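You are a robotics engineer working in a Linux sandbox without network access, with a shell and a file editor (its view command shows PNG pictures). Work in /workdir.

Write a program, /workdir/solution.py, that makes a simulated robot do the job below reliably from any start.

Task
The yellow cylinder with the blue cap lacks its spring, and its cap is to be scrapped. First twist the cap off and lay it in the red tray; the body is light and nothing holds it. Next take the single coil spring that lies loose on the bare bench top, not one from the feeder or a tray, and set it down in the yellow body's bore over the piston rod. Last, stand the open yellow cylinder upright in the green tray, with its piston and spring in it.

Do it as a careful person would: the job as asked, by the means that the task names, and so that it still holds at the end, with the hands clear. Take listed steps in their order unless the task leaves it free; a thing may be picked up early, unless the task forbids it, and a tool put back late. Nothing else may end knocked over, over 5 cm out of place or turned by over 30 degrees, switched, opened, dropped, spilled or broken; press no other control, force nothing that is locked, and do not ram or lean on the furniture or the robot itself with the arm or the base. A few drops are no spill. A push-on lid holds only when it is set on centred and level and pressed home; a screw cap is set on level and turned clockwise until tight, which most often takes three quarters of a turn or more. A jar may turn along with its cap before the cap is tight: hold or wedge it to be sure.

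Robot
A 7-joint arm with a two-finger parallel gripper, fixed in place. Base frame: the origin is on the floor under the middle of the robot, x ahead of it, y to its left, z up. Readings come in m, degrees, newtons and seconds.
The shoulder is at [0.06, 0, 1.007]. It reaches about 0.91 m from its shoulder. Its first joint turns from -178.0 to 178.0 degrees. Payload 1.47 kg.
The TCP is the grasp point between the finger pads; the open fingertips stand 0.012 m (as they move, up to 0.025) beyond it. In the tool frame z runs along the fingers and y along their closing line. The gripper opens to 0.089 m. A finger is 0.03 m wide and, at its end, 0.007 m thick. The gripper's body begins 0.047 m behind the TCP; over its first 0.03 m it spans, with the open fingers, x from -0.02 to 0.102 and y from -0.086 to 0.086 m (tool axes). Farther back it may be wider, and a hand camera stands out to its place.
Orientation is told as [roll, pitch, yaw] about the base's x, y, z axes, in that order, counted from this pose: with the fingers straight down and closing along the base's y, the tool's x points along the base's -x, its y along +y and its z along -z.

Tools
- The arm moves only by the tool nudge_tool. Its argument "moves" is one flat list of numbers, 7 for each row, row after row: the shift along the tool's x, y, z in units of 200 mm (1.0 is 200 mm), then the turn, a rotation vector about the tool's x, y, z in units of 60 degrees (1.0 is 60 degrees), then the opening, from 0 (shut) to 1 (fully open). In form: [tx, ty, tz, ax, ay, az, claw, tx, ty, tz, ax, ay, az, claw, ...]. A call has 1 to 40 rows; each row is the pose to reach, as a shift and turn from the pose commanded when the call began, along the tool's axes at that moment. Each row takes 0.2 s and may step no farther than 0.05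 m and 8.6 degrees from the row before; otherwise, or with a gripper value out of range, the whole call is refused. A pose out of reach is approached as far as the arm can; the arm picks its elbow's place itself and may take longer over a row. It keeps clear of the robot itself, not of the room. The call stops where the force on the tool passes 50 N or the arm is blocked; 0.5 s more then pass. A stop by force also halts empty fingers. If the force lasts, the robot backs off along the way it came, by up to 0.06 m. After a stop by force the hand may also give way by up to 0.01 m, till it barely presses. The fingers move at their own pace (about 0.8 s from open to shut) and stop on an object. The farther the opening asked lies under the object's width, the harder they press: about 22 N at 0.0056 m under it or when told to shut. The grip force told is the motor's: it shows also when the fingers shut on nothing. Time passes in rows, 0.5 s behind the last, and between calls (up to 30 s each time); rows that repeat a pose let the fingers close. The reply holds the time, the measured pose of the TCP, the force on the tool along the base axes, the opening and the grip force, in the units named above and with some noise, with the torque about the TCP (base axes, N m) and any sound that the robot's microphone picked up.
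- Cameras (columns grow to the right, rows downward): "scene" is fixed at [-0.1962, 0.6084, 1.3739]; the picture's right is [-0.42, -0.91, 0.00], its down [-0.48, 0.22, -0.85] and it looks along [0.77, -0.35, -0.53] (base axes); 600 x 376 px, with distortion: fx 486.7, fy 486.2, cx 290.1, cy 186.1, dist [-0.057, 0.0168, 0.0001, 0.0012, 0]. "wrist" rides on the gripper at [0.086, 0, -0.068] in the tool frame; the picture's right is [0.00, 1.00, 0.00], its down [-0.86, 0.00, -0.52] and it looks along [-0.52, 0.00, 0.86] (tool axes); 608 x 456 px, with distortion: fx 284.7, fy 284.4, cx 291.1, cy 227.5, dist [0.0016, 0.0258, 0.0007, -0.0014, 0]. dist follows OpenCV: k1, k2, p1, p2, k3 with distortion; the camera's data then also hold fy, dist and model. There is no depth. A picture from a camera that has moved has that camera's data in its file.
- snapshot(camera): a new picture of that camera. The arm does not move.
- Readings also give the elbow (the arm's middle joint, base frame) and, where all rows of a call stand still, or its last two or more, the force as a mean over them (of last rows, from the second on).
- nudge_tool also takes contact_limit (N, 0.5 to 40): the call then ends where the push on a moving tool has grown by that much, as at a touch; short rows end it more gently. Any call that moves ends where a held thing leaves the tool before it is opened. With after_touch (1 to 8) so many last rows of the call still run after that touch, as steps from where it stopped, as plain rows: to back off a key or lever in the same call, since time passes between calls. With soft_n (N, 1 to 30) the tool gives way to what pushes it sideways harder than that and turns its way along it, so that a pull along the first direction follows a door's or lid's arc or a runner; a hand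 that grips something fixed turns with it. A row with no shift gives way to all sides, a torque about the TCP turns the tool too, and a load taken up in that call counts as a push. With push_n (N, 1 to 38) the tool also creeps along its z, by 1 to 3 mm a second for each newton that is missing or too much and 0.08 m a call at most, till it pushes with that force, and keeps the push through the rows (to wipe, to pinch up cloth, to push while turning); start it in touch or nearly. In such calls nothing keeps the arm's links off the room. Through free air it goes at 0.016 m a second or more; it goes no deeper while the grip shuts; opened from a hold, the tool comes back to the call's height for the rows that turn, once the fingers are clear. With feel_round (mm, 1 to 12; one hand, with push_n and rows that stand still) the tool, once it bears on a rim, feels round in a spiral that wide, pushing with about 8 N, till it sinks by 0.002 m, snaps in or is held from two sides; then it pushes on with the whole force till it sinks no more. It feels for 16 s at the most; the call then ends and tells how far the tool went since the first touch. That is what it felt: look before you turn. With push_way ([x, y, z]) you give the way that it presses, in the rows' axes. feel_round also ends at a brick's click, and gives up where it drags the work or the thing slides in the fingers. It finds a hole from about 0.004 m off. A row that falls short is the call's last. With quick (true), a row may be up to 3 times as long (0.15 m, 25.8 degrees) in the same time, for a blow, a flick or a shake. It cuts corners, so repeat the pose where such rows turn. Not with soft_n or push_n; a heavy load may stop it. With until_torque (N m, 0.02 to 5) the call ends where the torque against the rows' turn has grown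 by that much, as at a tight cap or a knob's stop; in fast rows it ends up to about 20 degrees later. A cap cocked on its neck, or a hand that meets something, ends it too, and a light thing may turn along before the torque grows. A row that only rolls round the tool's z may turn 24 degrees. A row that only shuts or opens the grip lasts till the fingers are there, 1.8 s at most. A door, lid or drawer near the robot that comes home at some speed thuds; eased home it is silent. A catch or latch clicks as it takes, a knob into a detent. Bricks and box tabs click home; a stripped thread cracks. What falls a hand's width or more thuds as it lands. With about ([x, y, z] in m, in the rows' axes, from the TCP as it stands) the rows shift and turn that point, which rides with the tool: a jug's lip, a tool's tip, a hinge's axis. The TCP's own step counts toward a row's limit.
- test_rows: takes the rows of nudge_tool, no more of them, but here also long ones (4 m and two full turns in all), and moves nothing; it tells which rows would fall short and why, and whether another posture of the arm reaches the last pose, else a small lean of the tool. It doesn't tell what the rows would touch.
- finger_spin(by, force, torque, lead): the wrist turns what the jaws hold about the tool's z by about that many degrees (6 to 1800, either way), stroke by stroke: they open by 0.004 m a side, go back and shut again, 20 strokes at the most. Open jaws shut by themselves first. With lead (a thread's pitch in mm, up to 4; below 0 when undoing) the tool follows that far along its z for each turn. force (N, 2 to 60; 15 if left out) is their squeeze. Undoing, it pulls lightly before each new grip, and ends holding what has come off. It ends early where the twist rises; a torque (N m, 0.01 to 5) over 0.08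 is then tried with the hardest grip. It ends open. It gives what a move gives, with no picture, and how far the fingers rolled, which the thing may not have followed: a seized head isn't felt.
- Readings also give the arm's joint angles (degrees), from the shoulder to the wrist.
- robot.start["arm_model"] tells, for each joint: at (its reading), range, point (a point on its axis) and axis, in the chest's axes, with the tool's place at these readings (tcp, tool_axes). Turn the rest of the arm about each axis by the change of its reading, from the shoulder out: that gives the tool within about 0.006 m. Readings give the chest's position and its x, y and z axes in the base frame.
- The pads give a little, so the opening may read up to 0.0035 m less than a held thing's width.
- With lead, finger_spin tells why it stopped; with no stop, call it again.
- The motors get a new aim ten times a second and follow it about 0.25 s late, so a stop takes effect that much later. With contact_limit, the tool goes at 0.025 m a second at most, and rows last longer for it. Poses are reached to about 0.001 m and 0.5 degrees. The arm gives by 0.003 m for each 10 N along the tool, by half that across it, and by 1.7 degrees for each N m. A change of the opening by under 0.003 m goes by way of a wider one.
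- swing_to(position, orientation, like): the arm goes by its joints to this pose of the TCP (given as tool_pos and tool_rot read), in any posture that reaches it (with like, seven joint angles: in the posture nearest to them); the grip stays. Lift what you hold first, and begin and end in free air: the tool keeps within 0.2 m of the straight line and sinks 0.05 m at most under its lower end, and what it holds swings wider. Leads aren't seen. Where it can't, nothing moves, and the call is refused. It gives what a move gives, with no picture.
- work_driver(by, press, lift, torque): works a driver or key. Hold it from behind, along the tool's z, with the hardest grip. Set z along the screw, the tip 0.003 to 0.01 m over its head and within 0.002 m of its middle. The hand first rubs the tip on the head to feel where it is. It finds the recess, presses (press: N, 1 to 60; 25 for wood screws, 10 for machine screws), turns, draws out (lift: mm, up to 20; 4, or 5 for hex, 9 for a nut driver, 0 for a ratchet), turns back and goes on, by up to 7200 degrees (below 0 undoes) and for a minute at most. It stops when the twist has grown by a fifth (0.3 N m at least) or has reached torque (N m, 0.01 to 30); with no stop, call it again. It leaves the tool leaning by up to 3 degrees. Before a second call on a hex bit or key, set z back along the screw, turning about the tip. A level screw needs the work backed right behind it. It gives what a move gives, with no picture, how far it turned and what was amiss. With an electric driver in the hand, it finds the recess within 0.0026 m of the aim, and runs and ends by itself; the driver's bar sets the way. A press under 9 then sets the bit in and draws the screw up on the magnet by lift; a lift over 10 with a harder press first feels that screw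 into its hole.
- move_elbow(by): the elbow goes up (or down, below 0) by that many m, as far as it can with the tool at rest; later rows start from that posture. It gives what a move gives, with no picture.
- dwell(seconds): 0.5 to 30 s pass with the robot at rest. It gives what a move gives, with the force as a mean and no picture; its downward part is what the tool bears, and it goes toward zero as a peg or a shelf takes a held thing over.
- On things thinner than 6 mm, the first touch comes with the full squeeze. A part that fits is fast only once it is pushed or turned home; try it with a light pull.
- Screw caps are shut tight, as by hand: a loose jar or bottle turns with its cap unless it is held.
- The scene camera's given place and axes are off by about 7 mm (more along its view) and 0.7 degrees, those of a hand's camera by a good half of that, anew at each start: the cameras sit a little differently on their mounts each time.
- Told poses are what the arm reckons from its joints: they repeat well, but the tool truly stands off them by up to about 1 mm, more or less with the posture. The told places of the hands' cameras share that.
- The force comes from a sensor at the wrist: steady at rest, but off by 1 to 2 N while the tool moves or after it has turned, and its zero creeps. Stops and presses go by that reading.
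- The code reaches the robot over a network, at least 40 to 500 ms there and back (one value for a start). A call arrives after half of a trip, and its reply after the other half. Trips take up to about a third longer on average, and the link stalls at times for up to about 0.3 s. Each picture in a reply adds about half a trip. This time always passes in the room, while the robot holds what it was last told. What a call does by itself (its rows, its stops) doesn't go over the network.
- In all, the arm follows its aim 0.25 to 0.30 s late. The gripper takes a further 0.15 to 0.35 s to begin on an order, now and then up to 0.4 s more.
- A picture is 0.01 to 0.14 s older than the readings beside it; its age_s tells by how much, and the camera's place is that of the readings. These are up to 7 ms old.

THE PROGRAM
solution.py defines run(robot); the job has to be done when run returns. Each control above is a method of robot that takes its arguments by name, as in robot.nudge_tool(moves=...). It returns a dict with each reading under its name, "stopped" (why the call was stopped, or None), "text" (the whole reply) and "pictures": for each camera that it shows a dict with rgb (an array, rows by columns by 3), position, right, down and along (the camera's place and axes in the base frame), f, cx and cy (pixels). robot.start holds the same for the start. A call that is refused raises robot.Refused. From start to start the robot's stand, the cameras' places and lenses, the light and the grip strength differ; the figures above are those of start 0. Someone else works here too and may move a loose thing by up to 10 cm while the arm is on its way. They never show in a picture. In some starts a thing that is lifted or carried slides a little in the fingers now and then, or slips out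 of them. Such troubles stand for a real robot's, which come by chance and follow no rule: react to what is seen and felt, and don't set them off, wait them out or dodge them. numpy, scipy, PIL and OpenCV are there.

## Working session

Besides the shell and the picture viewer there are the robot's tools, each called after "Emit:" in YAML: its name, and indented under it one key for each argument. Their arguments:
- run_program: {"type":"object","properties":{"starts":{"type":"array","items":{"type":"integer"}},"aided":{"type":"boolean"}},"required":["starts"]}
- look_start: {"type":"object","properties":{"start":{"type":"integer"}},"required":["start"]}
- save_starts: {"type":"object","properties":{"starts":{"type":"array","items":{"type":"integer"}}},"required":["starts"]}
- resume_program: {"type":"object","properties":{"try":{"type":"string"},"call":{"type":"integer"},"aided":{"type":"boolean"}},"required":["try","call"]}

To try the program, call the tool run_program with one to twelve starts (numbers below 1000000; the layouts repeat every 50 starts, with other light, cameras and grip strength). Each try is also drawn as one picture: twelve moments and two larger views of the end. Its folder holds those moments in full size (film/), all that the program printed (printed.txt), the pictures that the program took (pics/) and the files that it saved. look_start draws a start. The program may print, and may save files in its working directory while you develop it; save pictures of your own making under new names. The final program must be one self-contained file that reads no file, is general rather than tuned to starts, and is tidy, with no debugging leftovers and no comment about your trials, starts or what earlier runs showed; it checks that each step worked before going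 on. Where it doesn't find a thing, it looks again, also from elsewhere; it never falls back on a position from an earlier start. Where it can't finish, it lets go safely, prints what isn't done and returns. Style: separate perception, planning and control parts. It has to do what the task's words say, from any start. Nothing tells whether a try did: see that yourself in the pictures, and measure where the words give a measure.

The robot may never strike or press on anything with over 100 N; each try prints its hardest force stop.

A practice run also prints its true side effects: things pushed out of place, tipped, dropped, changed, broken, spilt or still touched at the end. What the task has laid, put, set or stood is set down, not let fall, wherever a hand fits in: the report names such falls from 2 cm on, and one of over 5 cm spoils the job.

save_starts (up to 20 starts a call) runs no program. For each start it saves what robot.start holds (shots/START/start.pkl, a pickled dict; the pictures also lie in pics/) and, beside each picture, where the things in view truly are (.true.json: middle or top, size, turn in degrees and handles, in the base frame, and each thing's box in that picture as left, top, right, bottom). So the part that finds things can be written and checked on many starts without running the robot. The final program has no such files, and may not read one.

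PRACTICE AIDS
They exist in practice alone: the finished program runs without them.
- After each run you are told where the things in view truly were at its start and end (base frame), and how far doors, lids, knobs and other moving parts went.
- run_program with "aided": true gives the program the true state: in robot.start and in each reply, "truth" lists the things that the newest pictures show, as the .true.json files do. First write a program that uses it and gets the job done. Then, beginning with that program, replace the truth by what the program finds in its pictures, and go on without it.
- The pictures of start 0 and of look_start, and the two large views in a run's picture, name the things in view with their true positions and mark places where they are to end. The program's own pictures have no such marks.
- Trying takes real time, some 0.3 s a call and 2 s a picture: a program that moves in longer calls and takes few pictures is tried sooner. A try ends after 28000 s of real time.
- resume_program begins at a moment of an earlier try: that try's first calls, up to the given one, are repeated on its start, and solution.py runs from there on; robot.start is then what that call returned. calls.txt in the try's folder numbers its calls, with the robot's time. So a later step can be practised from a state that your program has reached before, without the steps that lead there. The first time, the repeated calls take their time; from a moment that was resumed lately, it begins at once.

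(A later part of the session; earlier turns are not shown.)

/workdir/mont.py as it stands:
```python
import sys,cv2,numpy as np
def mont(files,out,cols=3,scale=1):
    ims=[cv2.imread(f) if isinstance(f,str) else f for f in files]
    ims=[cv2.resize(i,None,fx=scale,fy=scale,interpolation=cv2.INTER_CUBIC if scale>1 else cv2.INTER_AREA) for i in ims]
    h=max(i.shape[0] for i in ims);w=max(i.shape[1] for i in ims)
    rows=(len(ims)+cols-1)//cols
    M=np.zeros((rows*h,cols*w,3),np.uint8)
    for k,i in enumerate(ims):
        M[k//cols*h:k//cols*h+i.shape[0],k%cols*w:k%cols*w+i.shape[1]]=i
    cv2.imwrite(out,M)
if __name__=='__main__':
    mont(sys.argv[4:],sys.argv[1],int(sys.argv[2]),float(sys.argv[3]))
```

View /workdir/v/a.png

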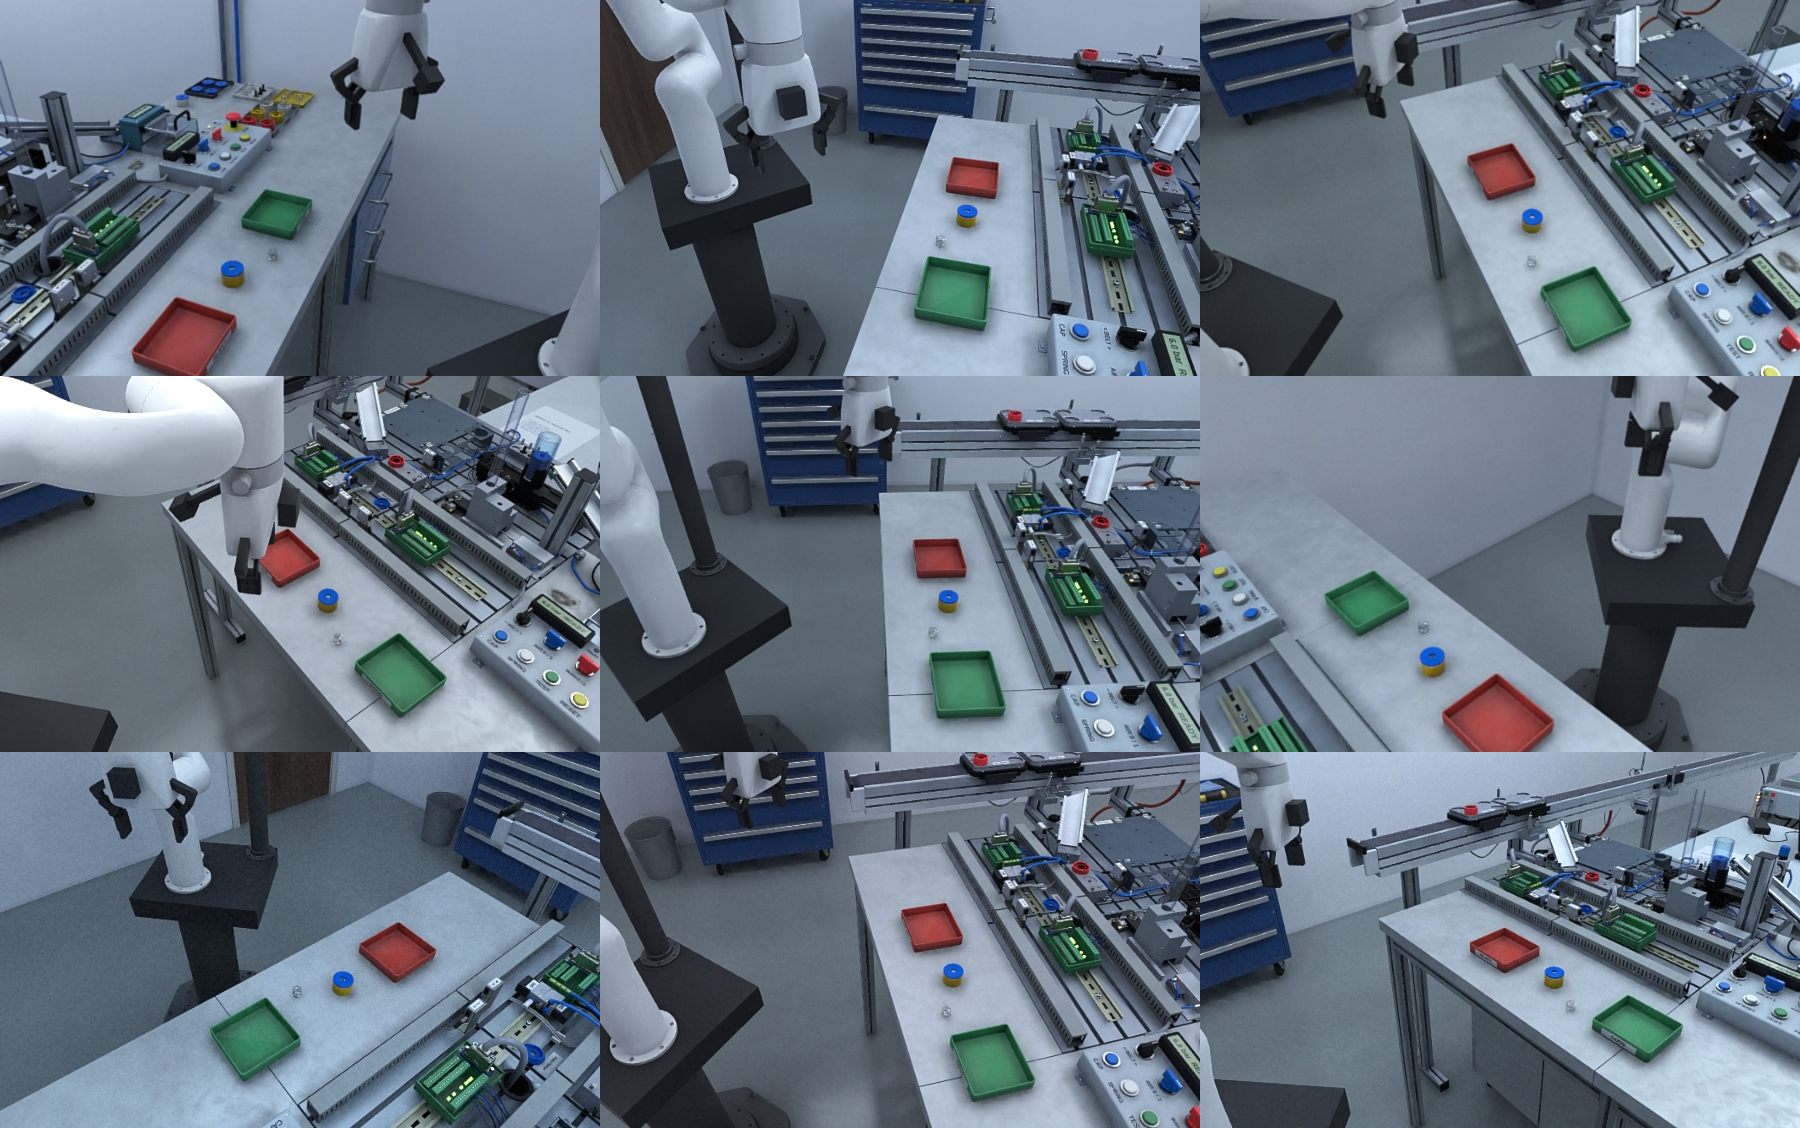

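View /workdir/v/b.png

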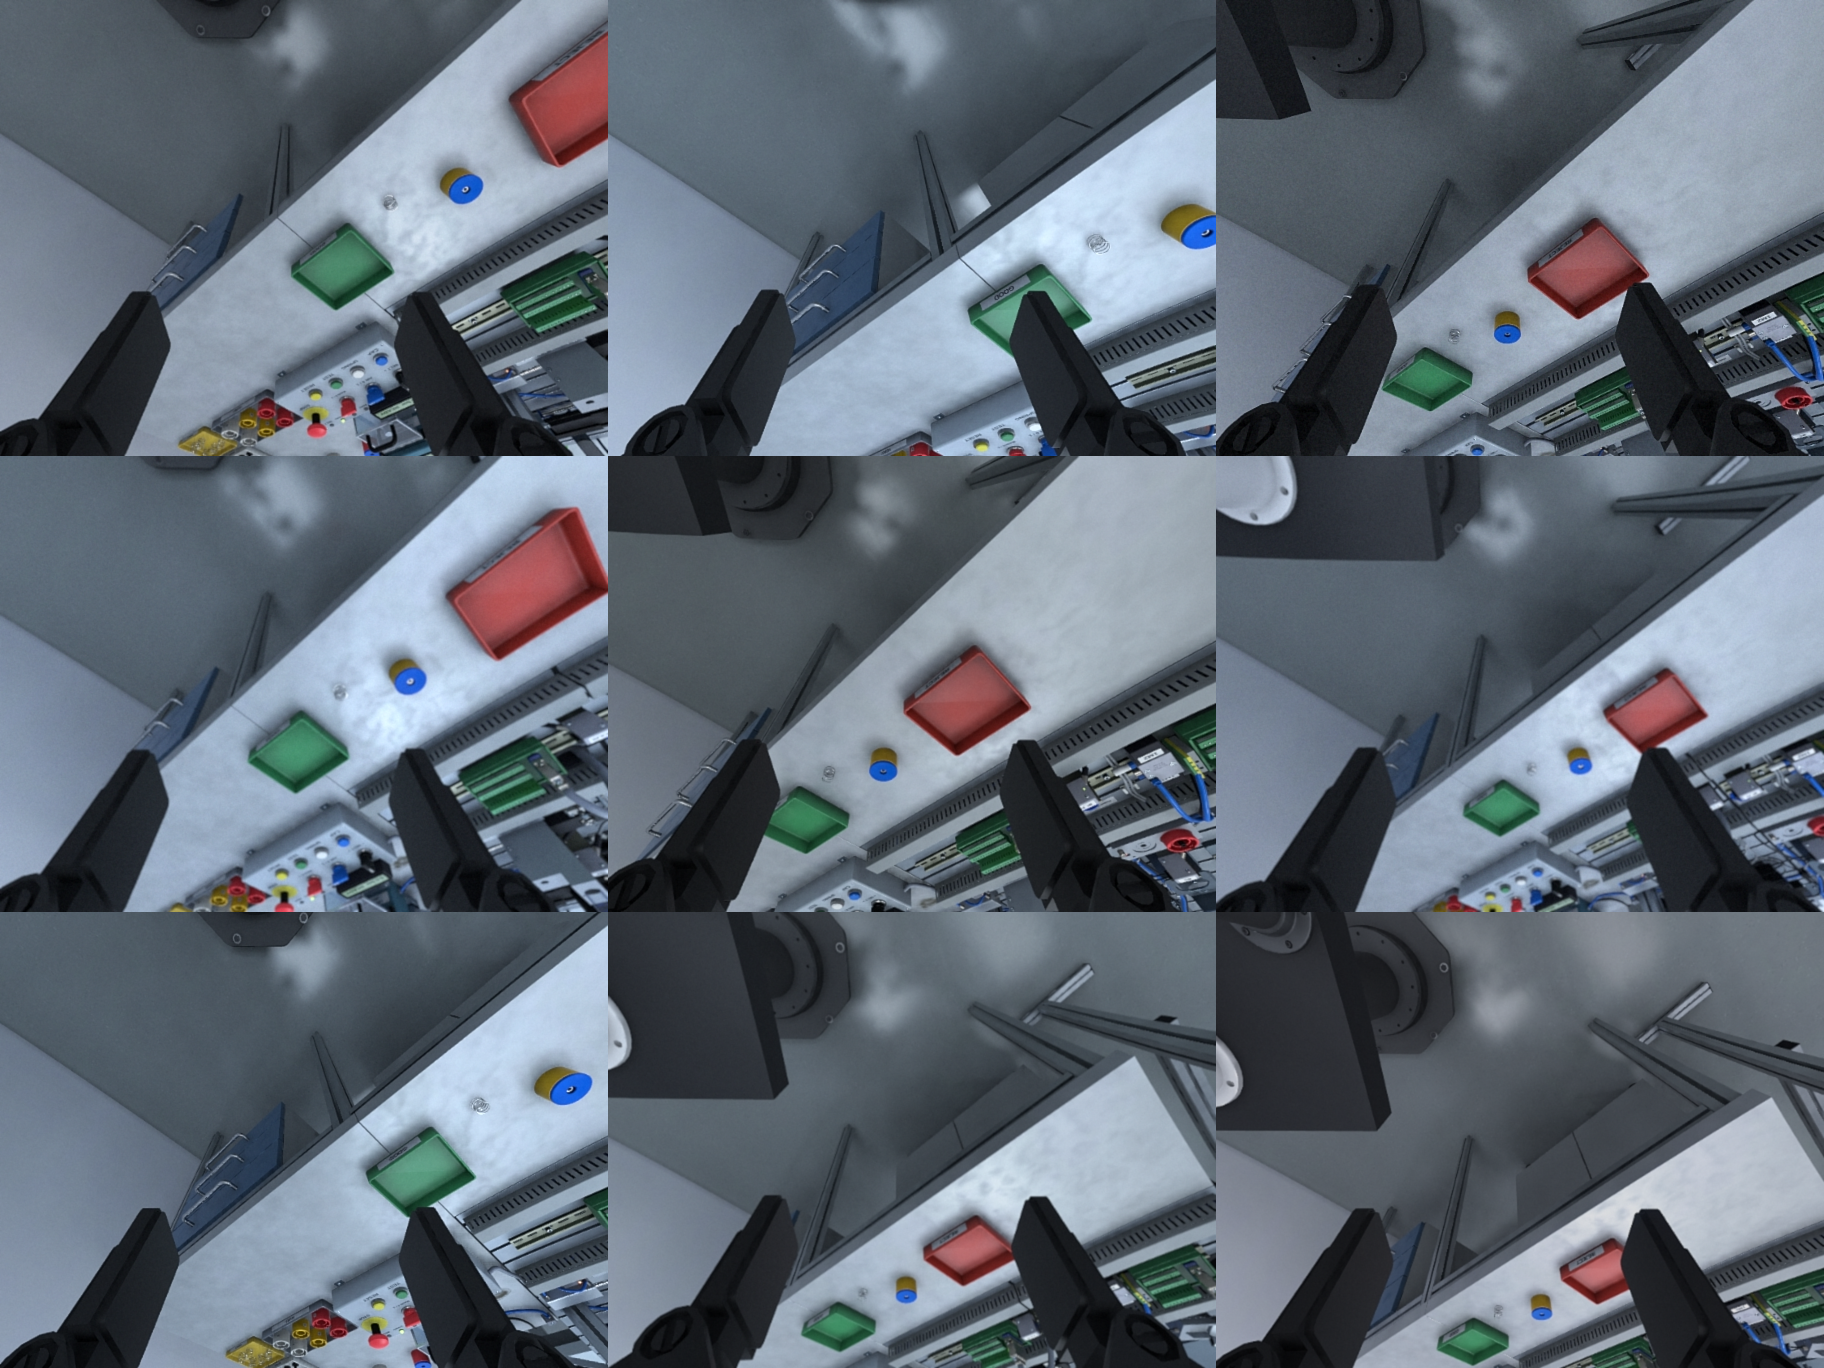

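```bash
cd /workdir; cat > lib0.py <<'E'
import numpy as np, time, pickle
from scipy.spatial.transform import Rotation as Rot
R0=np.diag([-1.,1,-1])
def rot(rpy): return Rot.from_euler('xyz',rpy,degrees=True).as_matrix()@R0
class Arm:
    def __init__(s,robot):
        s.r=robot; s.last=robot.start; s.claw=min(1,robot.start['width']/0.089); s.n=0
        s.sync()
    def sync(s):
        s.cp=s.p.copy(); s.cR=s.R.copy()
    @property
    def p(s): return np.array(s.last['tool_pos'])
    @property
    def R(s): return rot(s.last['tool_rot'])
    def log(s,tag=''):
        l=s.last; s.n+=1
        print(s.n,tag,'t',l['t'],'p',l['tool_pos'],'r',l['tool_rot'],'F',l['force'],'T',l['torque'],'w',l['width'],'g',l['grip_force'],'J7',l['joint angles'][6],'STOP' if l['stopped'] else '',l['stopped'] or '', l.get('sound',''), list(l.get('pictures',{})))
    def go(s,p=None,R=None,claw=None,step=0.04,ang=8.0,hold=0,tag='',**kw):
        p=s.cp if p is None else np.array(p,float); R=s.cR if R is None else R
        if claw is not None: s.claw=claw
        d=s.cR.T@(p-s.cp); w=Rot.from_matrix(s.cR.T@R).as_rotvec(degrees=True)
        n=max(1,int(np.ceil(max(np.linalg.norm(d)/step,np.linalg.norm(w)/ang))))
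        rows=[]
        for i in list(range(1,n+1))+[n]*hold:
            rows+=list(d*i/n/0.2)+list(w*i/n/60)+[s.claw]
        s.last=s.r.nudge_tool(moves=[float(x) for x in rows],**kw)
        if s.last['stopped'] or 'push_n' in kw or 'soft_n' in kw: s.sync()
        else: s.cp=p.copy(); s.cR=R.copy()
        s.log(tag)
        return s.last
    def call(s,name,**kw):
        s.last=getattr(s.r,name)(**kw); s.log(name); return s.last
def truth(l,name):
    t=l['truth']
    if isinstance(t,dict): t=t.get('things',t)
    return [x for x in t if x['name']==name]
E
cat > exp1.py <<'E'
def run(robot):
    a=Arm(robot)
    print(type(robot.start['truth']))
    c=np.array(truth(robot.start,'finished narrow-bore cylinder')[0]['centre'])
    sp=np.array(truth(robot.start,'coil spring')[0]['centre'])
    a.go([c[0],c[1],0.95],rot([0,0,0])); print(a.last['text']); print(a.last.keys())
    a.call('snapshot',camera='wrist'); print(a.last['text'])
    a.go([c[0],c[1],0.86]); a.call('snapshot',camera='wrist')
    a.go([c[0]+0.05,c[1],0.85]); a.call('snapshot',camera='wrist')
    a.go([c[0],c[1],0.87])
    a.go([sp[0],sp[1],0.87]); 
    a.go([sp[0],sp[1],0.83]); a.call('snapshot',camera='wrist')
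    a.go([sp[0],sp[1],0.89]);
    q=np.array([0.23,0.62])
    a.go([q[0],q[1],0.89],rot([0,0,45]));
    for cl in (1,0.6,0.45,0.3,0.19,0.05):
        a.go([q[0],q[1],0.825],claw=cl,hold=3)
        a.go([q[0],q[1],0.79],step=0.002,contact_limit=3,tag=f'touch {cl}'); print(a.last['text'])
        a.call('dwell',seconds=0.5)
    a.go([q[0],q[1],0.89]);
E
cat lib0.py exp1.py > solution.py
```

```text
(no output)
```

Emit:
run_program:
  starts: [0]
  aided: true

```text
start 0: the program crashed; ended at 3 s after 2 calls; force stops 0; side effects: none; picture: runs/004_start0/film.png
truly, at the start (base frame, m): finished narrow-bore cylinder middle [0.417, 0.446, 0.802], turned -45.0 degrees; coil spring middle [0.445, 0.361, 0.798], turned -45.0 degrees; yellow finished cylinder bore top [0.417, 0.446, 0.793], turned -75.0 degrees; good tray top [0.558, 0.304, 0.793], turned -45.0 degrees; cylinder cap middle [0.417, 0.446, 0.814], turned -45.0 degrees; parts tray middle [0.558, 0.304, 0.802], turned -45.0 degrees; narrow piston middle [0.417, 0.446, 0.804], turned -75.0 degrees; parts tray middle [0.311, 0.552, 0.802], turned -45.0 degrees
truly, at the end (base frame, m): finished narrow-bore cylinder middle [0.417, 0.446, 0.802], turned -45.0 degrees; coil spring middle [0.445, 0.361, 0.798], turned -45.0 degrees; yellow finished cylinder bore top [0.417, 0.446, 0.793], turned -75.0 degrees; good tray top [0.558, 0.304, 0.793], turned -45.0 degrees; cylinder cap middle [0.417, 0.446, 0.814], turned -45.0 degrees; narrow piston middle [0.417, 0.446, 0.804], turned -75.0 degrees; parts tray middle [0.311, 0.552, 0.802], turned -45.0 degrees; parts tray middle [0.558, 0.304, 0.802], turned -45.0 degrees; cap feed button middle [0.732, 0.386, 0.84], slid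 to -0.0 (shut 0.0, open 0.004); belt switch middle [0.776, 0.43, 0.849], turned to 0.0 degrees (shut -50.0, open 50.0); spring feed button middle [0.768, 0.349, 0.84], slid to -0.0 (shut 0.0, open 0.004); fallen cylinder cap middle [0.514, 0.782, 0.795], turned -25.0 degrees; test button middle [0.805, 0.312, 0.84], slid to -0.0 (shut 0.0, open 0.004)
truly, parts that move: cap feed button slides from 0 (shut) to 4 (open) mm: -0 at the start, -0 to -0 on the way, -0 at the end; belt switch turns from -50 (shut) to 50 (open) degrees: 0 at the start, 0 to 0 on the way, 0 at the end; spring feed button slides from 0 (shut) to 4 (open) mm: -0 at the start, -0 to -0 on the way, -0 at the end; air valve turns from 0 (shut) to 90 (open) degrees: 90 at the start, 90 to 90 on the way, 90 at the end; test button slides from 0 (shut) to 4 (open) mm: -0 at the start, -0 to -0 on the way, -0 at the end
<class 'list'>
1  t 2.9 p [0.4178, 0.4449, 0.9505] r [0.0, 0.0, 0.0] F [0.3, -0.2, -0.2] T [0.04, 0.04, 0.0] w 0.0887 g 0.1 J7 -129.7    []
t: 2.9
tool_pos: [0.4178, 0.4449, 0.9505]
tool_rot: [0.0, 0.0, 0.0]
force: [0.3, -0.2, -0.2]
torque: [0.04, 0.04, 0.0]
width: 0.0887
grip_force: 0.1
joint angles: [54.3, 20.2, -3.7, 93.6, 1.4, 66.3, -129.7]
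elbow: [0.1501, 0.12, 1.264]
joints allow a turn about the tool's z of: [330.0, -50.0]
chest position: [-0.0001, -0.0003, 1.007]
chest axes: [[1.0, 0.0, 0.0], [0.0, 1.0, 0.0], [0.0, 0.0, 1.0]]
dict_keys(['stopped', 'text', 't', 'tool_pos', 'tool_rot', 'force', 'torque', 'width', 'grip_force', 'joint angles', 'elbow', "joints allow a turn about the tool's z of", 'chest position', 'chest axes', 'truth', 'pictures'])
Traceback (most recent call last):
  File "solution.py", line 43, in run
    a.call('snapshot',camera='wrist'); print(a.last['text'])
    ~~~~~~^^^^^^^^^^^^^^^^^^^^^^^^^^^
  File "solution.py", line 32, in call
    s.last=getattr(s.r,name)(**kw); s.log(name); return s.last
                                    ~~~~~^^^^^^
  File "solution.py", line 17, in log
    print(s.n,tag,'t',l['t'],'p',l['tool_pos'],'r',l['tool_rot'],'F',l['force'],'T',l['torque'],'w',l['width'],'g',l['grip_force'],'J7',l['joint angles'][6],'STOP' if l['stopped'] else '',l['stopped'] or '', l.get('sound',''), list(l.get('pictures',{})))
                      ~^^^^^
KeyError: 't'
```

Emit:
run_program:
  starts: [0]
  aided: true

```text
start 0: the program ran to its end; ended at 40 s after 31 calls; force stops 0; side effects: none; picture: runs/005_start0/film.png
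truly, at the start (base frame, m): finished narrow-bore cylinder middle [0.417, 0.446, 0.802], turned -45.0 degrees; coil spring middle [0.445, 0.361, 0.798], turned -45.0 degrees; yellow finished cylinder bore top [0.417, 0.446, 0.793], turned -75.0 degrees; good tray top [0.558, 0.304, 0.793], turned -45.0 degrees; cylinder cap middle [0.417, 0.446, 0.814], turned -45.0 degrees; parts tray middle [0.558, 0.304, 0.802], turned -45.0 degrees; narrow piston middle [0.417, 0.446, 0.804], turned -75.0 degrees; parts tray middle [0.311, 0.552, 0.802], turned -45.0 degrees
truly, at the end (base frame, m): finished narrow-bore cylinder middle [0.417, 0.446, 0.802], turned -45.0 degrees; coil spring middle [0.445, 0.361, 0.798], turned -45.0 degrees; yellow finished cylinder bore top [0.417, 0.446, 0.793], turned -75.0 degrees; good tray top [0.558, 0.304, 0.793], turned -45.0 degrees; parts tray middle [0.315, 0.548, 0.802], turned -45.0 degrees; cylinder cap middle [0.417, 0.446, 0.814], turned -45.0 degrees; fallen cylinder cap middle [0.514, 0.782, 0.795], turned -25.0 degrees
truly, parts that move: cap feed button slides from 0 (shut) to 4 (open) mm: -0 at the start, -0 to -0 on the way, -0 at the end; belt switch turns from -50 (shut) to 50 (open) degrees: 0 at the start, 0 to 0 on the way, 0 at the end; spring feed button slides from 0 (shut) to 4 (open) mm: -0 at the start, -0 to -0 on the way, -0 at the end; air valve turns from 0 (shut) to 90 (open) degrees: 90 at the start, 90 to 90 on the way, 90 at the end; test button slides from 0 (shut) to 4 (open) mm: -0 at the start, -0 to -0 on the way, -0 at the end; spring shuttle slides from 0 (shut) to 69 (open) mm: 0 at the start, 0 to 0 on the way, 0 at the end; reset button slides from 0 (shut) to 4 (open) mm: -0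 at the start, -0 to -0 on the way, -0 at the end; main switch turns from 0 (shut) to 90 (open) degrees: 90 at the start, 90 to 90 on the way, 90 at the end
ow's line, as far along as the tool got
24 dwell t 30.1 p [0.2308, 0.6196, 0.8148] r [-0.1, -0.1, 45.0] F [0.0, -0.3, 0.5] T [0.02, 0.0, 0.0] w 0.0267 g 0.1 J7 -146.8    []
25  t 31.5 p [0.2297, 0.6198, 0.8252] r [-0.1, -0.1, 45.0] F [0.0, 0.1, 0.0] T [0.0, 0.0, 0.0] w 0.0168 g 0.1 J7 -146.7    []
26 touch 0.19 t 33.7 p [0.2297, 0.62, 0.815] r [-0.1, 0.0, 45.0] F [-0.1, -0.6, 0.8] T [0.03, -0.01, 0.0] w 0.0168 g 0.1 J7 -146.6 STOP stopped in row 8: the force on the tool changed by as much as was asked; the commanded pose now lies on the row's line, as far along as the tool got  []
t: 33.7
tool_pos: [0.2297, 0.62, 0.815]
tool_rot: [-0.1, 0.0, 45.0]
force: [-0.1, -0.6, 0.8]
torque: [0.03, -0.01, 0.0]
width: 0.0168
grip_force: 0.1
joint angles: [68.9, 43.3, 8.0, 80.3, -6.6, 56.9, -146.6]
elbow: [0.1391, 0.226, 1.1839]
joints allow a turn about the tool's z of: [350.0, -40.0]
chest position: [-0.0001, -0.0003, 1.007]
chest axes: [[1.0, 0.0, 0.0], [0.0, 1.0, 0.0], [0.0, 0.0, 1.0]]
stopped in row 8: the force on the tool changed by as much as was asked; the commanded pose now lies on the row's line, as far along as the tool got
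27 dwell t 34.8 p [0.2297, 0.6201, 0.815] r [-0.1, 0.0, 45.0] F [0.0, -0.3, 0.2] T [0.02, 0.01, 0.0] w 0.0168 g 0.1 J7 -146.6    []
28  t 36.2 p [0.2295, 0.6204, 0.8251] r [-0.1, -0.1, 45.0] F [0.0, -0.2, 0.1] T [0.03, 0.01, 0.0] w 0.004 g 0.1 J7 -146.6    []
29 touch 0.05 t 38.3 p [0.2295, 0.6203, 0.8143] r [-0.1, 0.0, 45.0] F [0.2, -0.1, 0.5] T [0.01, 0.04, 0.0] w 0.004 g 0.0 J7 -146.4 STOP stopped in row 8: the force on the tool changed by as much as was asked; the commanded pose now lies on the row's line, as far along as the tool got  []
t: 38.3
tool_pos: [0.2295, 0.6203, 0.8143]
tool_rot: [-0.1, 0.0, 45.0]
force: [0.2, -0.1, 0.5]
torque: [0.01, 0.04, 0.0]
width: 0.004
grip_force: 0.0
joint angles: [68.7, 43.4, 8.3, 80.2, -6.9, 56.9, -146.4]
elbow: [0.14, 0.2261, 1.184]
joints allow a turn about the tool's z of: [350.0, -40.0]
chest position: [-0.0001, -0.0003, 1.007]
chest axes: [[1.0, 0.0, 0.0], [0.0, 1.0, 0.0], [0.0, 0.0, 1.0]]
stopped in row 8: the force on the tool changed by as much as was asked; the commanded pose now lies on the row's line, as far along as the tool got
30 dwell t 39.4 p [0.2295, 0.6203, 0.8143] r [-0.1, 0.0, 45.0] F [0.2, -0.3, 0.6] T [0.02, 0.03, 0.0] w 0.004 g 0.0 J7 -146.4    []
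31  t 40.4 p [0.2306, 0.6188, 0.8888] r [-0.1, 0.0, 44.9] F [0.1, -0.5, -0.7] T [0.07, 0.01, 0.02] w 0.004 g 0.0 J7 -146.7    []
```

```bash
cd /workdir; ls runs/005_start0 runs/005_start0/*/; grep -E '^[0-9]+ ' runs/005_start0/printed.txt | cut -c1-150; sed -n 17,24p runs/005_start0/printed.txt; python3 mont.py v/a.png 2 1.5 runs/005_start0/pics/*wrist.png
```

```text
runs/005_start0:
calls.txt
film
film.png
pics
printed.txt
solution.py

runs/005_start0/film/:
00_0s.png
01_5s.png
02_5s.png
03_11s.png
04_16s.png
05_22s.png
06_22s.png
07_29s.png
08_35s.png
09_40s.png
10_40s.png
11_40s.png

runs/005_start0/pics/:
000_scene.json
000_scene.png
000_wrist.json
000_wrist.png
002_wrist.json
002_wrist.png
005_wrist.json
005_wrist.png
007_wrist.json
007_wrist.png
011_wrist.json
011_wrist.png
1  t 2.8 p [0.4179, 0.4455, 0.9509] r [0.0, 0.0, 0.0] F [0.2, -0.1, -0.1] T [0.01, 0.04, 0.0] w 0.0887 g 0.1 J7 -129.7    []
2 snap wrist
3  t 5.0 p [0.4174, 0.4452, 0.8602] r [0.0, 0.0, 0.0] F [0.1, -0.4, 0.0] T [0.06, 0.03, 0.01] w 0.0887 g 0.1 J7 -130.4    []
4 snap wrist
5  t 6.2 p [0.4673, 0.4461, 0.8497] r [0.0, 0.1, 0.0] F [0.3, 0.0, 0.2] T [0.0, 0.04, 0.0] w 0.0887 g 0.0 J7 -134.3    []
6 snap wrist
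7  t 7.3 p [0.4169, 0.4457, 0.8698] r [0.0, -0.1, 0.0] F [0.1, -0.4, 0.0] T [0.06, 0.03, 0.01] w 0.0887 g 0.0 J7 -129.7    []
8  t 8.6 p [0.4452, 0.3612, 0.8702] r [0.1, 0.0, 0.1] F [0.3, 0.1, 0.4] T [-0.03, 0.03, 0.0] w 0.0887 g 0.0 J7 -139.1    []
9  t 9.6 p [0.445, 0.3602, 0.8296] r [-0.1, 0.1, 0.0] F [-0.1, -0.5, 0.2] T [0.08, 0.0, 0.01] w 0.0887 g 0.1 J7 -139.3    []
10 snap wrist
11  t 10.8 p [0.4454, 0.3607, 0.8901] r [0.0, 0.0, 0.0] F [0.1, -0.1, -0.1] T [-0.01, 0.02, 0.0] w 0.0887 g 0.1 J7 -138.4    []
12  t 13.2 p [0.2307, 0.6199, 0.8899] r [-0.1, -0.1, 45.0] F [0.5, -0.5, -0.3] T [0.06, 0.07, 0.01] w 0.0887 g 0.0 J7 -147.1    []
13  t 14.8 p [0.2306, 0.62, 0.8266] r [-0.1, -0.2, 45.0] F [0.6, 0.5, 2.6] T [-0.04, -0.08, 0.04] w 0.0887 g 0.4 J7 -147.2    []
14 touch 1 t 15.9 p [0.2304, 0.6198, 0.8267] r [-0.1, -0.1, 45.0] F [-0.4, 0.0, 1.7] T [-0.05, -0.05, 0.0] w 0.0887 g 0.1 J7 -147.2 STOP stopped in ro
15 dwell t 16.9 p [0.2305, 0.6198, 0.8268] r [-0.1, -0.1, 45.0] F [-0.7, -0.3, 1.2] T [-0.02, -0.03, -0.02] w 0.0887 g 0.0 J7 -147.2    []
16  t 18.4 p [0.2296, 0.6207, 0.8255] r [-0.1, -0.1, 45.0] F [-0.9, 0.7, 1.8] T [-0.03, -0.06, 0.01] w 0.0535 g 0.1 J7 -147.0    []
17 touch 0.6 t 19.7 p [0.2299, 0.6203, 0.8216] r [-0.1, -0.1, 45.0] F [-0.1, 0.1, 0.8] T [0.0, -0.01, 0.0] w 0.0527 g 0.1 J7 -147.0 STOP stopped in ro
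18 dwell t 20.7 p [0.2299, 0.6203, 0.8218] r [-0.1, -0.1, 45.0] F [0.0, -0.1, 0.5] T [-0.05, -0.02, -0.01] w 0.0527 g 0.5 J7 -147.0    []
19  t 22.2 p [0.2299, 0.6199, 0.8253] r [-0.1, -0.1, 45.0] F [0.0, 0.0, -0.1] T [0.0, 0.02, 0.0] w 0.04 g 0.1 J7 -147.0    []
20 touch 0.45 t 24.3 p [0.2298, 0.62, 0.8136] r [-0.1, 0.0, 45.0] F [-0.3, 0.0, 0.8] T [-0.01, -0.04, 0.01] w 0.04 g 0.2 J7 -146.9 STOP stopped in row
21 dwell t 25.4 p [0.2297, 0.62, 0.8136] r [-0.1, -0.1, 45.0] F [-0.4, 0.1, 0.3] T [-0.02, -0.08, 0.02] w 0.04 g 0.1 J7 -146.9    []
22  t 26.8 p [0.2309, 0.6196, 0.8252] r [-0.1, -0.1, 45.0] F [-0.2, 0.0, -0.1] T [-0.01, -0.04, 0.0] w 0.0267 g 0.0 J7 -147.0    []
23 touch 0.3 t 29.0 p [0.2309, 0.6195, 0.8147] r [-0.1, 0.0, 45.0] F [-0.2, -0.5, 1.0] T [0.0, -0.02, 0.01] w 0.0267 g 0.0 J7 -146.8 STOP stopped in r
24 dwell t 30.1 p [0.2308, 0.6196, 0.8148] r [-0.1, -0.1, 45.0] F [0.0, -0.3, 0.5] T [0.02, 0.0, 0.0] w 0.0267 g 0.1 J7 -146.8    []
25  t 31.5 p [0.2297, 0.6198, 0.8252] r [-0.1, -0.1, 45.0] F [0.0, 0.1, 0.0] T [0.0, 0.0, 0.0] w 0.0168 g 0.1 J7 -146.7    []
26 touch 0.19 t 33.7 p [0.2297, 0.62, 0.815] r [-0.1, 0.0, 45.0] F [-0.1, -0.6, 0.8] T [0.03, -0.01, 0.0] w 0.0168 g 0.1 J7 -146.6 STOP stopped in row
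27 dwell t 34.8 p [0.2297, 0.6201, 0.815] r [-0.1, 0.0, 45.0] F [0.0, -0.3, 0.2] T [0.02, 0.01, 0.0] w 0.0168 g 0.1 J7 -146.6    []
28  t 36.2 p [0.2295, 0.6204, 0.8251] r [-0.1, -0.1, 45.0] F [0.0, -0.2, 0.1] T [0.03, 0.01, 0.0] w 0.004 g 0.1 J7 -146.6    []
29 touch 0.05 t 38.3 p [0.2295, 0.6203, 0.8143] r [-0.1, 0.0, 45.0] F [0.2, -0.1, 0.5] T [0.01, 0.04, 0.0] w 0.004 g 0.0 J7 -146.4 STOP stopped in row
30 dwell t 39.4 p [0.2295, 0.6203, 0.8143] r [-0.1, 0.0, 45.0] F [0.2, -0.3, 0.6] T [0.02, 0.03, 0.0] w 0.004 g 0.0 J7 -146.4    []
31  t 40.4 p [0.2306, 0.6188, 0.8888] r [-0.1, 0.0, 44.9] F [0.1, -0.5, -0.7] T [0.07, 0.01, 0.02] w 0.004 g 0.0 J7 -146.7    []
taken dict_keys(['stopped', 'text', 'taken', 'truth', 'pictures'])
3  t 5.0 p [0.4174, 0.4452, 0.8602] r [0.0, 0.0, 0.0] F [0.1, -0.4, 0.0] T [0.06, 0.03, 0.01] w 0.0887 g 0.1 J7 -130.4    []
4 snap wrist
5  t 6.2 p [0.4673, 0.4461, 0.8497] r [0.0, 0.1, 0.0] F [0.3, 0.0, 0.2] T [0.0, 0.04, 0.0] w 0.0887 g 0.0 J7 -134.3    []
6 snap wrist
7  t 7.3 p [0.4169, 0.4457, 0.8698] r [0.0, -0.1, 0.0] F [0.1, -0.4, 0.0] T [0.06, 0.03, 0.01] w 0.0887 g 0.0 J7 -129.7    []
8  t 8.6 p [0.4452, 0.3612, 0.8702] r [0.1, 0.0, 0.1] F [0.3, 0.1, 0.4] T [-0.03, 0.03, 0.0] w 0.0887 g 0.0 J7 -139.1    []
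9  t 9.6 p [0.445, 0.3602, 0.8296] r [-0.1, 0.1, 0.0] F [-0.1, -0.5, 0.2] T [0.08, 0.0, 0.01] w 0.0887 g 0.1 J7 -139.3    []
```

View /workdir/v/a.png

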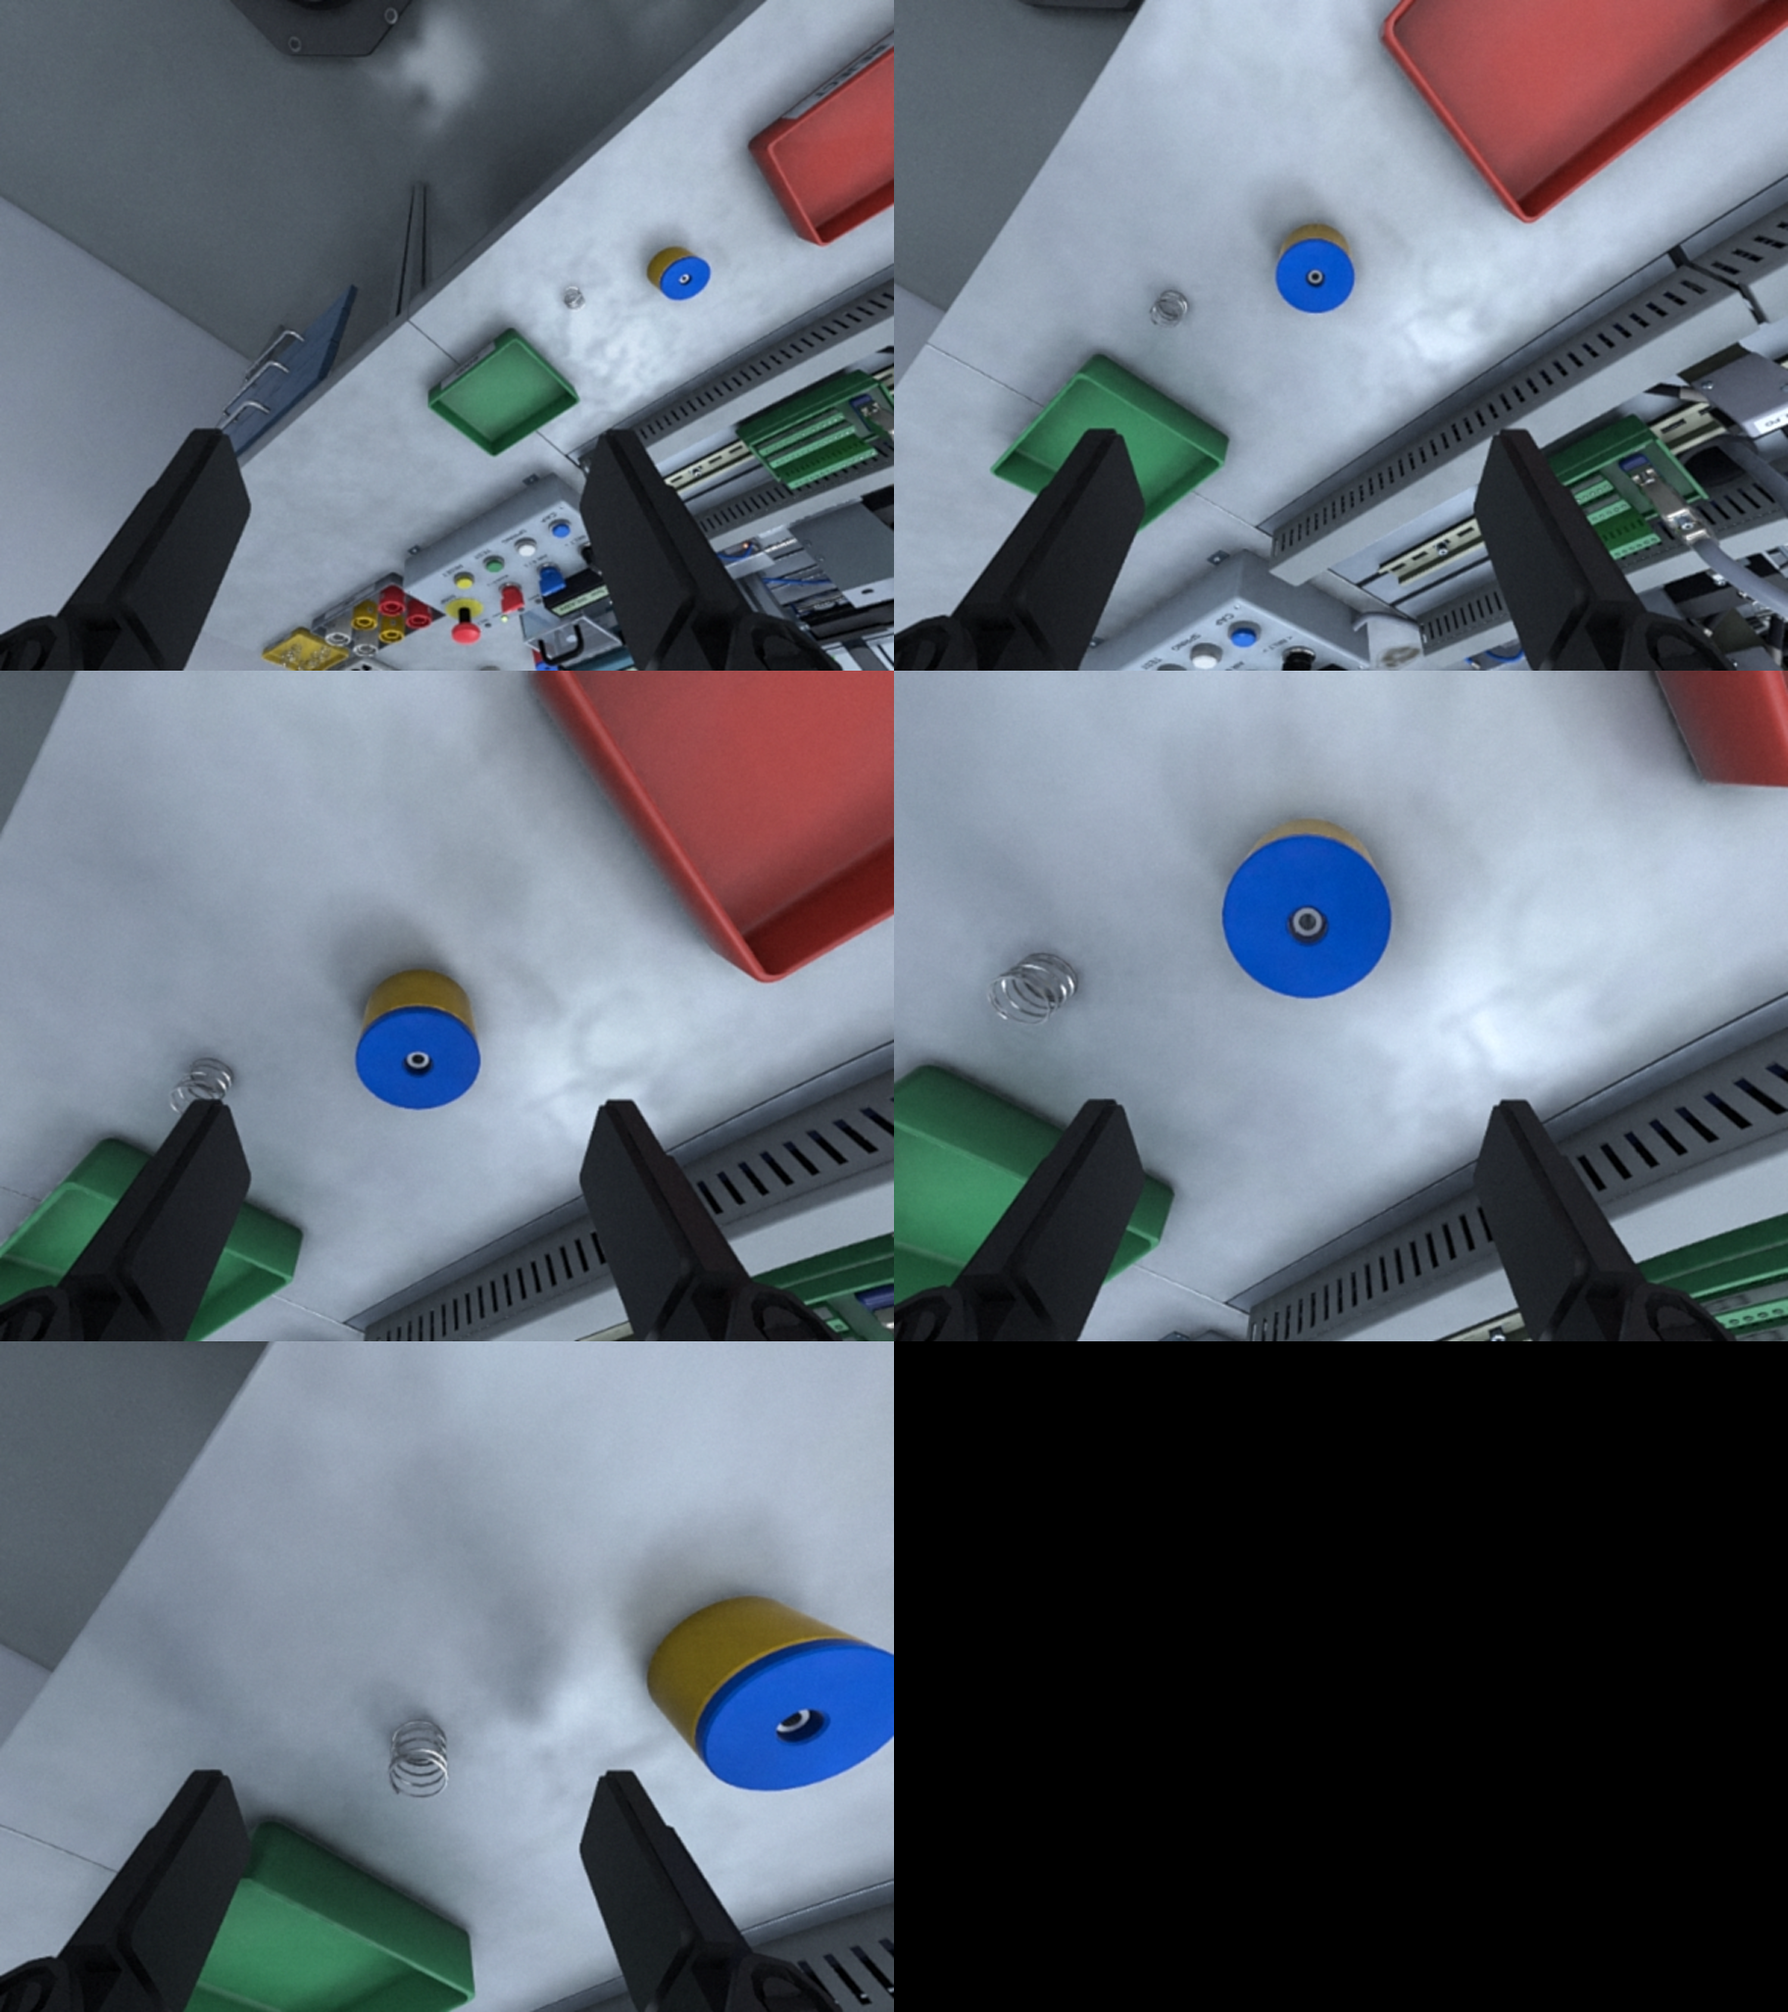

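```bash
cd /workdir; cat >> lib0.py <<'E'
def tr(a):
    o=[]
    for n in ('finished narrow-bore cylinder','cylinder cap','narrow piston','coil spring'):
        for t in truth(a.last,n): o.append(f"{n.split()[-1]} {t['centre']} y{t['yaw']} t{t.get('tilt')}")
    print('      ',' | '.join(o))
E
sed -i "s/l\['stopped'\] or '', l.get('sound',''), list(l.get('pictures',{})))/(l['stopped'] or '')[:60], l.get('sound',''),[k for k in l if k not in KN])/; s/^R0=/KN=['stopped', 'text', 't', 'tool_pos', 'tool_rot', 'force', 'torque', 'width', 'grip_force', 'joint angles', 'elbow', \"joints allow a turn about the tool's z of\", 'chest position', 'chest axes', 'truth', 'pictures']\nR0=/" lib0.py
cat > exp2.py <<'E'
def run(robot):
    a=Arm(robot)
    c=np.array(truth(robot.start,'finished narrow-bore cylinder')[0]['centre'])
    a.go([c[0],c[1],0.90],rot([0,0,-90]),claw=0.55)
    a.go([c[0],c[1],0.85]); snap(a)
    a.go([c[0],c[1],0.8394],hold=2); tr(a)
    a.go(claw=0.0,hold=3); tr(a); snap(a)
    a.go(push_n=10,hold=5); tr(a); print(a.last['text'])
    for y in (-80,-70,-60,-45,-30,0):
        a.go(R=rot([0,0,y]),push_n=10,ang=4); tr(a)
    snap(a)
    a.go(a.p+[0,0,0.01],step=0.003); tr(a)
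    a.go(a.p+[0,0,0.02],step=0.005); tr(a); snap(a); snap(a,'scene')
E
cat lib0.py exp2.py > solution.py
```

```text
(no output)
```

Emit:
run_program:
  starts: [0]
  aided: true

```text
start 0: the program ran to its end; ended at 21 s after 18 calls; force stops 0; side effects: cap is still touched; picture: runs/006_start0/film.png
truly, at the start (base frame, m): finished narrow-bore cylinder middle [0.417, 0.446, 0.802], turned -45.0 degrees; coil spring middle [0.445, 0.361, 0.798], turned -45.0 degrees; yellow finished cylinder bore top [0.417, 0.446, 0.793], turned -75.0 degrees; good tray top [0.558, 0.304, 0.793], turned -45.0 degrees; cylinder cap middle [0.417, 0.446, 0.814], turned -45.0 degrees; parts tray middle [0.558, 0.304, 0.802], turned -45.0 degrees; narrow piston middle [0.417, 0.446, 0.804], turned -75.0 degrees; parts tray middle [0.311, 0.552, 0.802], turned -45.0 degrees
truly, at the end (base frame, m): finished narrow-bore cylinder middle [0.416, 0.443, 0.815], turned 45.0 degrees; coil spring middle [0.445, 0.361, 0.798], turned -45.0 degrees; yellow finished cylinder bore top [0.416, 0.443, 0.806], turned 15.0 degrees; good tray top [0.558, 0.304, 0.793], turned -45.0 degrees; cylinder cap middle [0.416, 0.443, 0.827], turned 45.0 degrees; narrow piston middle [0.416, 0.443, 0.817], turned 15.0 degrees; parts tray middle [0.311, 0.552, 0.802], turned -45.0 degrees; parts tray middle [0.558, 0.304, 0.802], turned -45.0 degrees; fallen cylinder cap middle [0.514, 0.782, 0.795], turned -25.0 degrees; belt switch middle [0.776, 0.43, 0.849], turned to 0.0 degrees (shut -50.0, open 50.0); spring shuttle middle [0.72, 0.772, 0.81], slid to 0.0 (shut 0.0, open 0.069)
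truly, parts that move: cap feed button slides from 0 (shut) to 4 (open) mm: -0 at the start, -0 to -0 on the way, -0 at the end; belt switch turns from -50 (shut) to 50 (open) degrees: 0 at the start, 0 to 0 on the way, 0 at the end; spring feed button slides from 0 (shut) to 4 (open) mm: -0 at the start, -0 to -0 on the way, -0 at the end; air valve turns from 0 (shut) to 90 (open) degrees: 90 at the start, 90 to 90 on the way, 90 at the end; test button slides from 0 (shut) to 4 (open) mm: -0 at the start, -0 to -0 on the way, -0 at the end; spring shuttle slides from 0 (shut) to 69 (open) mm: 0 at the start, 0 to 0 on the way, 0 at the end
cap [0.419, 0.448, 0.814] y-35.0 t0 | piston [0.419, 0.448, 0.804] y-65.0 t0 | spring [0.445, 0.361, 0.798] y-45.0 t0 | spring [0.691, 0.801, 0.819] y-45.0 t0
9  t 11.9 p [0.419, 0.4481, 0.8385] r [0.1, 0.1, -69.8] F [-0.4, -0.4, 9.5] T [-0.02, 0.04, -0.02] w 0.04 g 21.6 J7 -58.2    []
       cylinder [0.419, 0.448, 0.802] y-25.0 t0 | cap [0.419, 0.448, 0.814] y-25.0 t0 | piston [0.419, 0.448, 0.804] y-55.0 t0 | spring [0.445, 0.361, 0.798] y-45.0 t0 | spring [0.691, 0.801, 0.819] y-45.0 t0
10  t 13.1 p [0.419, 0.4482, 0.8385] r [-0.2, -0.3, -60.1] F [-0.6, -0.5, 10.2] T [0.01, 0.0, -0.02] w 0.04 g 21.8 J7 -66.8    []
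       cylinder [0.419, 0.448, 0.802] y-15.0 t0 | cap [0.419, 0.448, 0.814] y-15.0 t0 | piston [0.419, 0.448, 0.804] y-45.0 t0 | spring [0.445, 0.361, 0.798] y-45.0 t0 | spring [0.691, 0.801, 0.819] y-45.0 t0
11  t 14.7 p [0.4189, 0.4479, 0.8385] r [0.1, 0.1, -44.9] F [0.5, -0.1, 9.7] T [-0.03, 0.09, -0.04] w 0.04 g 22.1 J7 -81.2    []
       cylinder [0.419, 0.448, 0.802] y0.0 t0 | cap [0.419, 0.448, 0.814] y0.0 t0 | piston [0.419, 0.448, 0.804] y-30.0 t0 | spring [0.445, 0.361, 0.798] y-45.0 t0 | spring [0.691, 0.801, 0.819] y-45.0 t0
12  t 16.1 p [0.4189, 0.4479, 0.8385] r [0.0, 0.2, -30.3] F [-0.2, 0.1, 10.1] T [0.01, 0.02, 0.0] w 0.04 g 21.7 J7 -94.8    []
       cylinder [0.419, 0.448, 0.802] y15.0 t0 | cap [0.419, 0.448, 0.814] y15.0 t0 | piston [0.419, 0.448, 0.804] y-15.0 t0 | spring [0.445, 0.361, 0.798] y-45.0 t0 | spring [0.691, 0.801, 0.819] y-45.0 t0
13  t 18.4 p [0.4189, 0.448, 0.8385] r [0.1, -0.3, 0.3] F [0.7, 0.5, 9.5] T [0.05, -0.03, -0.03] w 0.04 g 21.9 J7 -122.5    []
       cylinder [0.42, 0.448, 0.802] y45.0 t0 | cap [0.42, 0.448, 0.814] y45.0 t0 | piston [0.42, 0.448, 0.804] y15.0 t0 | spring [0.445, 0.361, 0.798] y-45.0 t0 | spring [0.691, 0.801, 0.819] y-45.0 t0
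14 snap wrist
15  t 19.9 p [0.417, 0.4453, 0.8401] r [-0.4, 0.2, 0.4] F [0.0, -0.1, -0.1] T [0.02, -0.01, 0.0] w 0.04 g 21.7 J7 -122.7    []
       cylinder [0.418, 0.445, 0.804] y45.0 t0 | cap [0.418, 0.445, 0.815] y45.0 t0 | piston [0.418, 0.445, 0.806] y15.0 t0 | spring [0.445, 0.361, 0.798] y-45.0 t0 | spring [0.691, 0.801, 0.819] y-45.0 t0
16  t 21.1 p [0.4154, 0.4431, 0.852] r [-0.4, 0.1, 0.4] F [0.0, -0.2, -0.3] T [0.04, -0.01, 0.0] w 0.04 g 21.7 J7 -122.9    []
       cylinder [0.416, 0.443, 0.815] y45.0 t0 | cap [0.416, 0.443, 0.827] y45.0 t0 | piston [0.416, 0.443, 0.817] y15.0 t0 | spring [0.445, 0.361, 0.798] y-45.0 t0
17 snap wrist
18 snap scene
```

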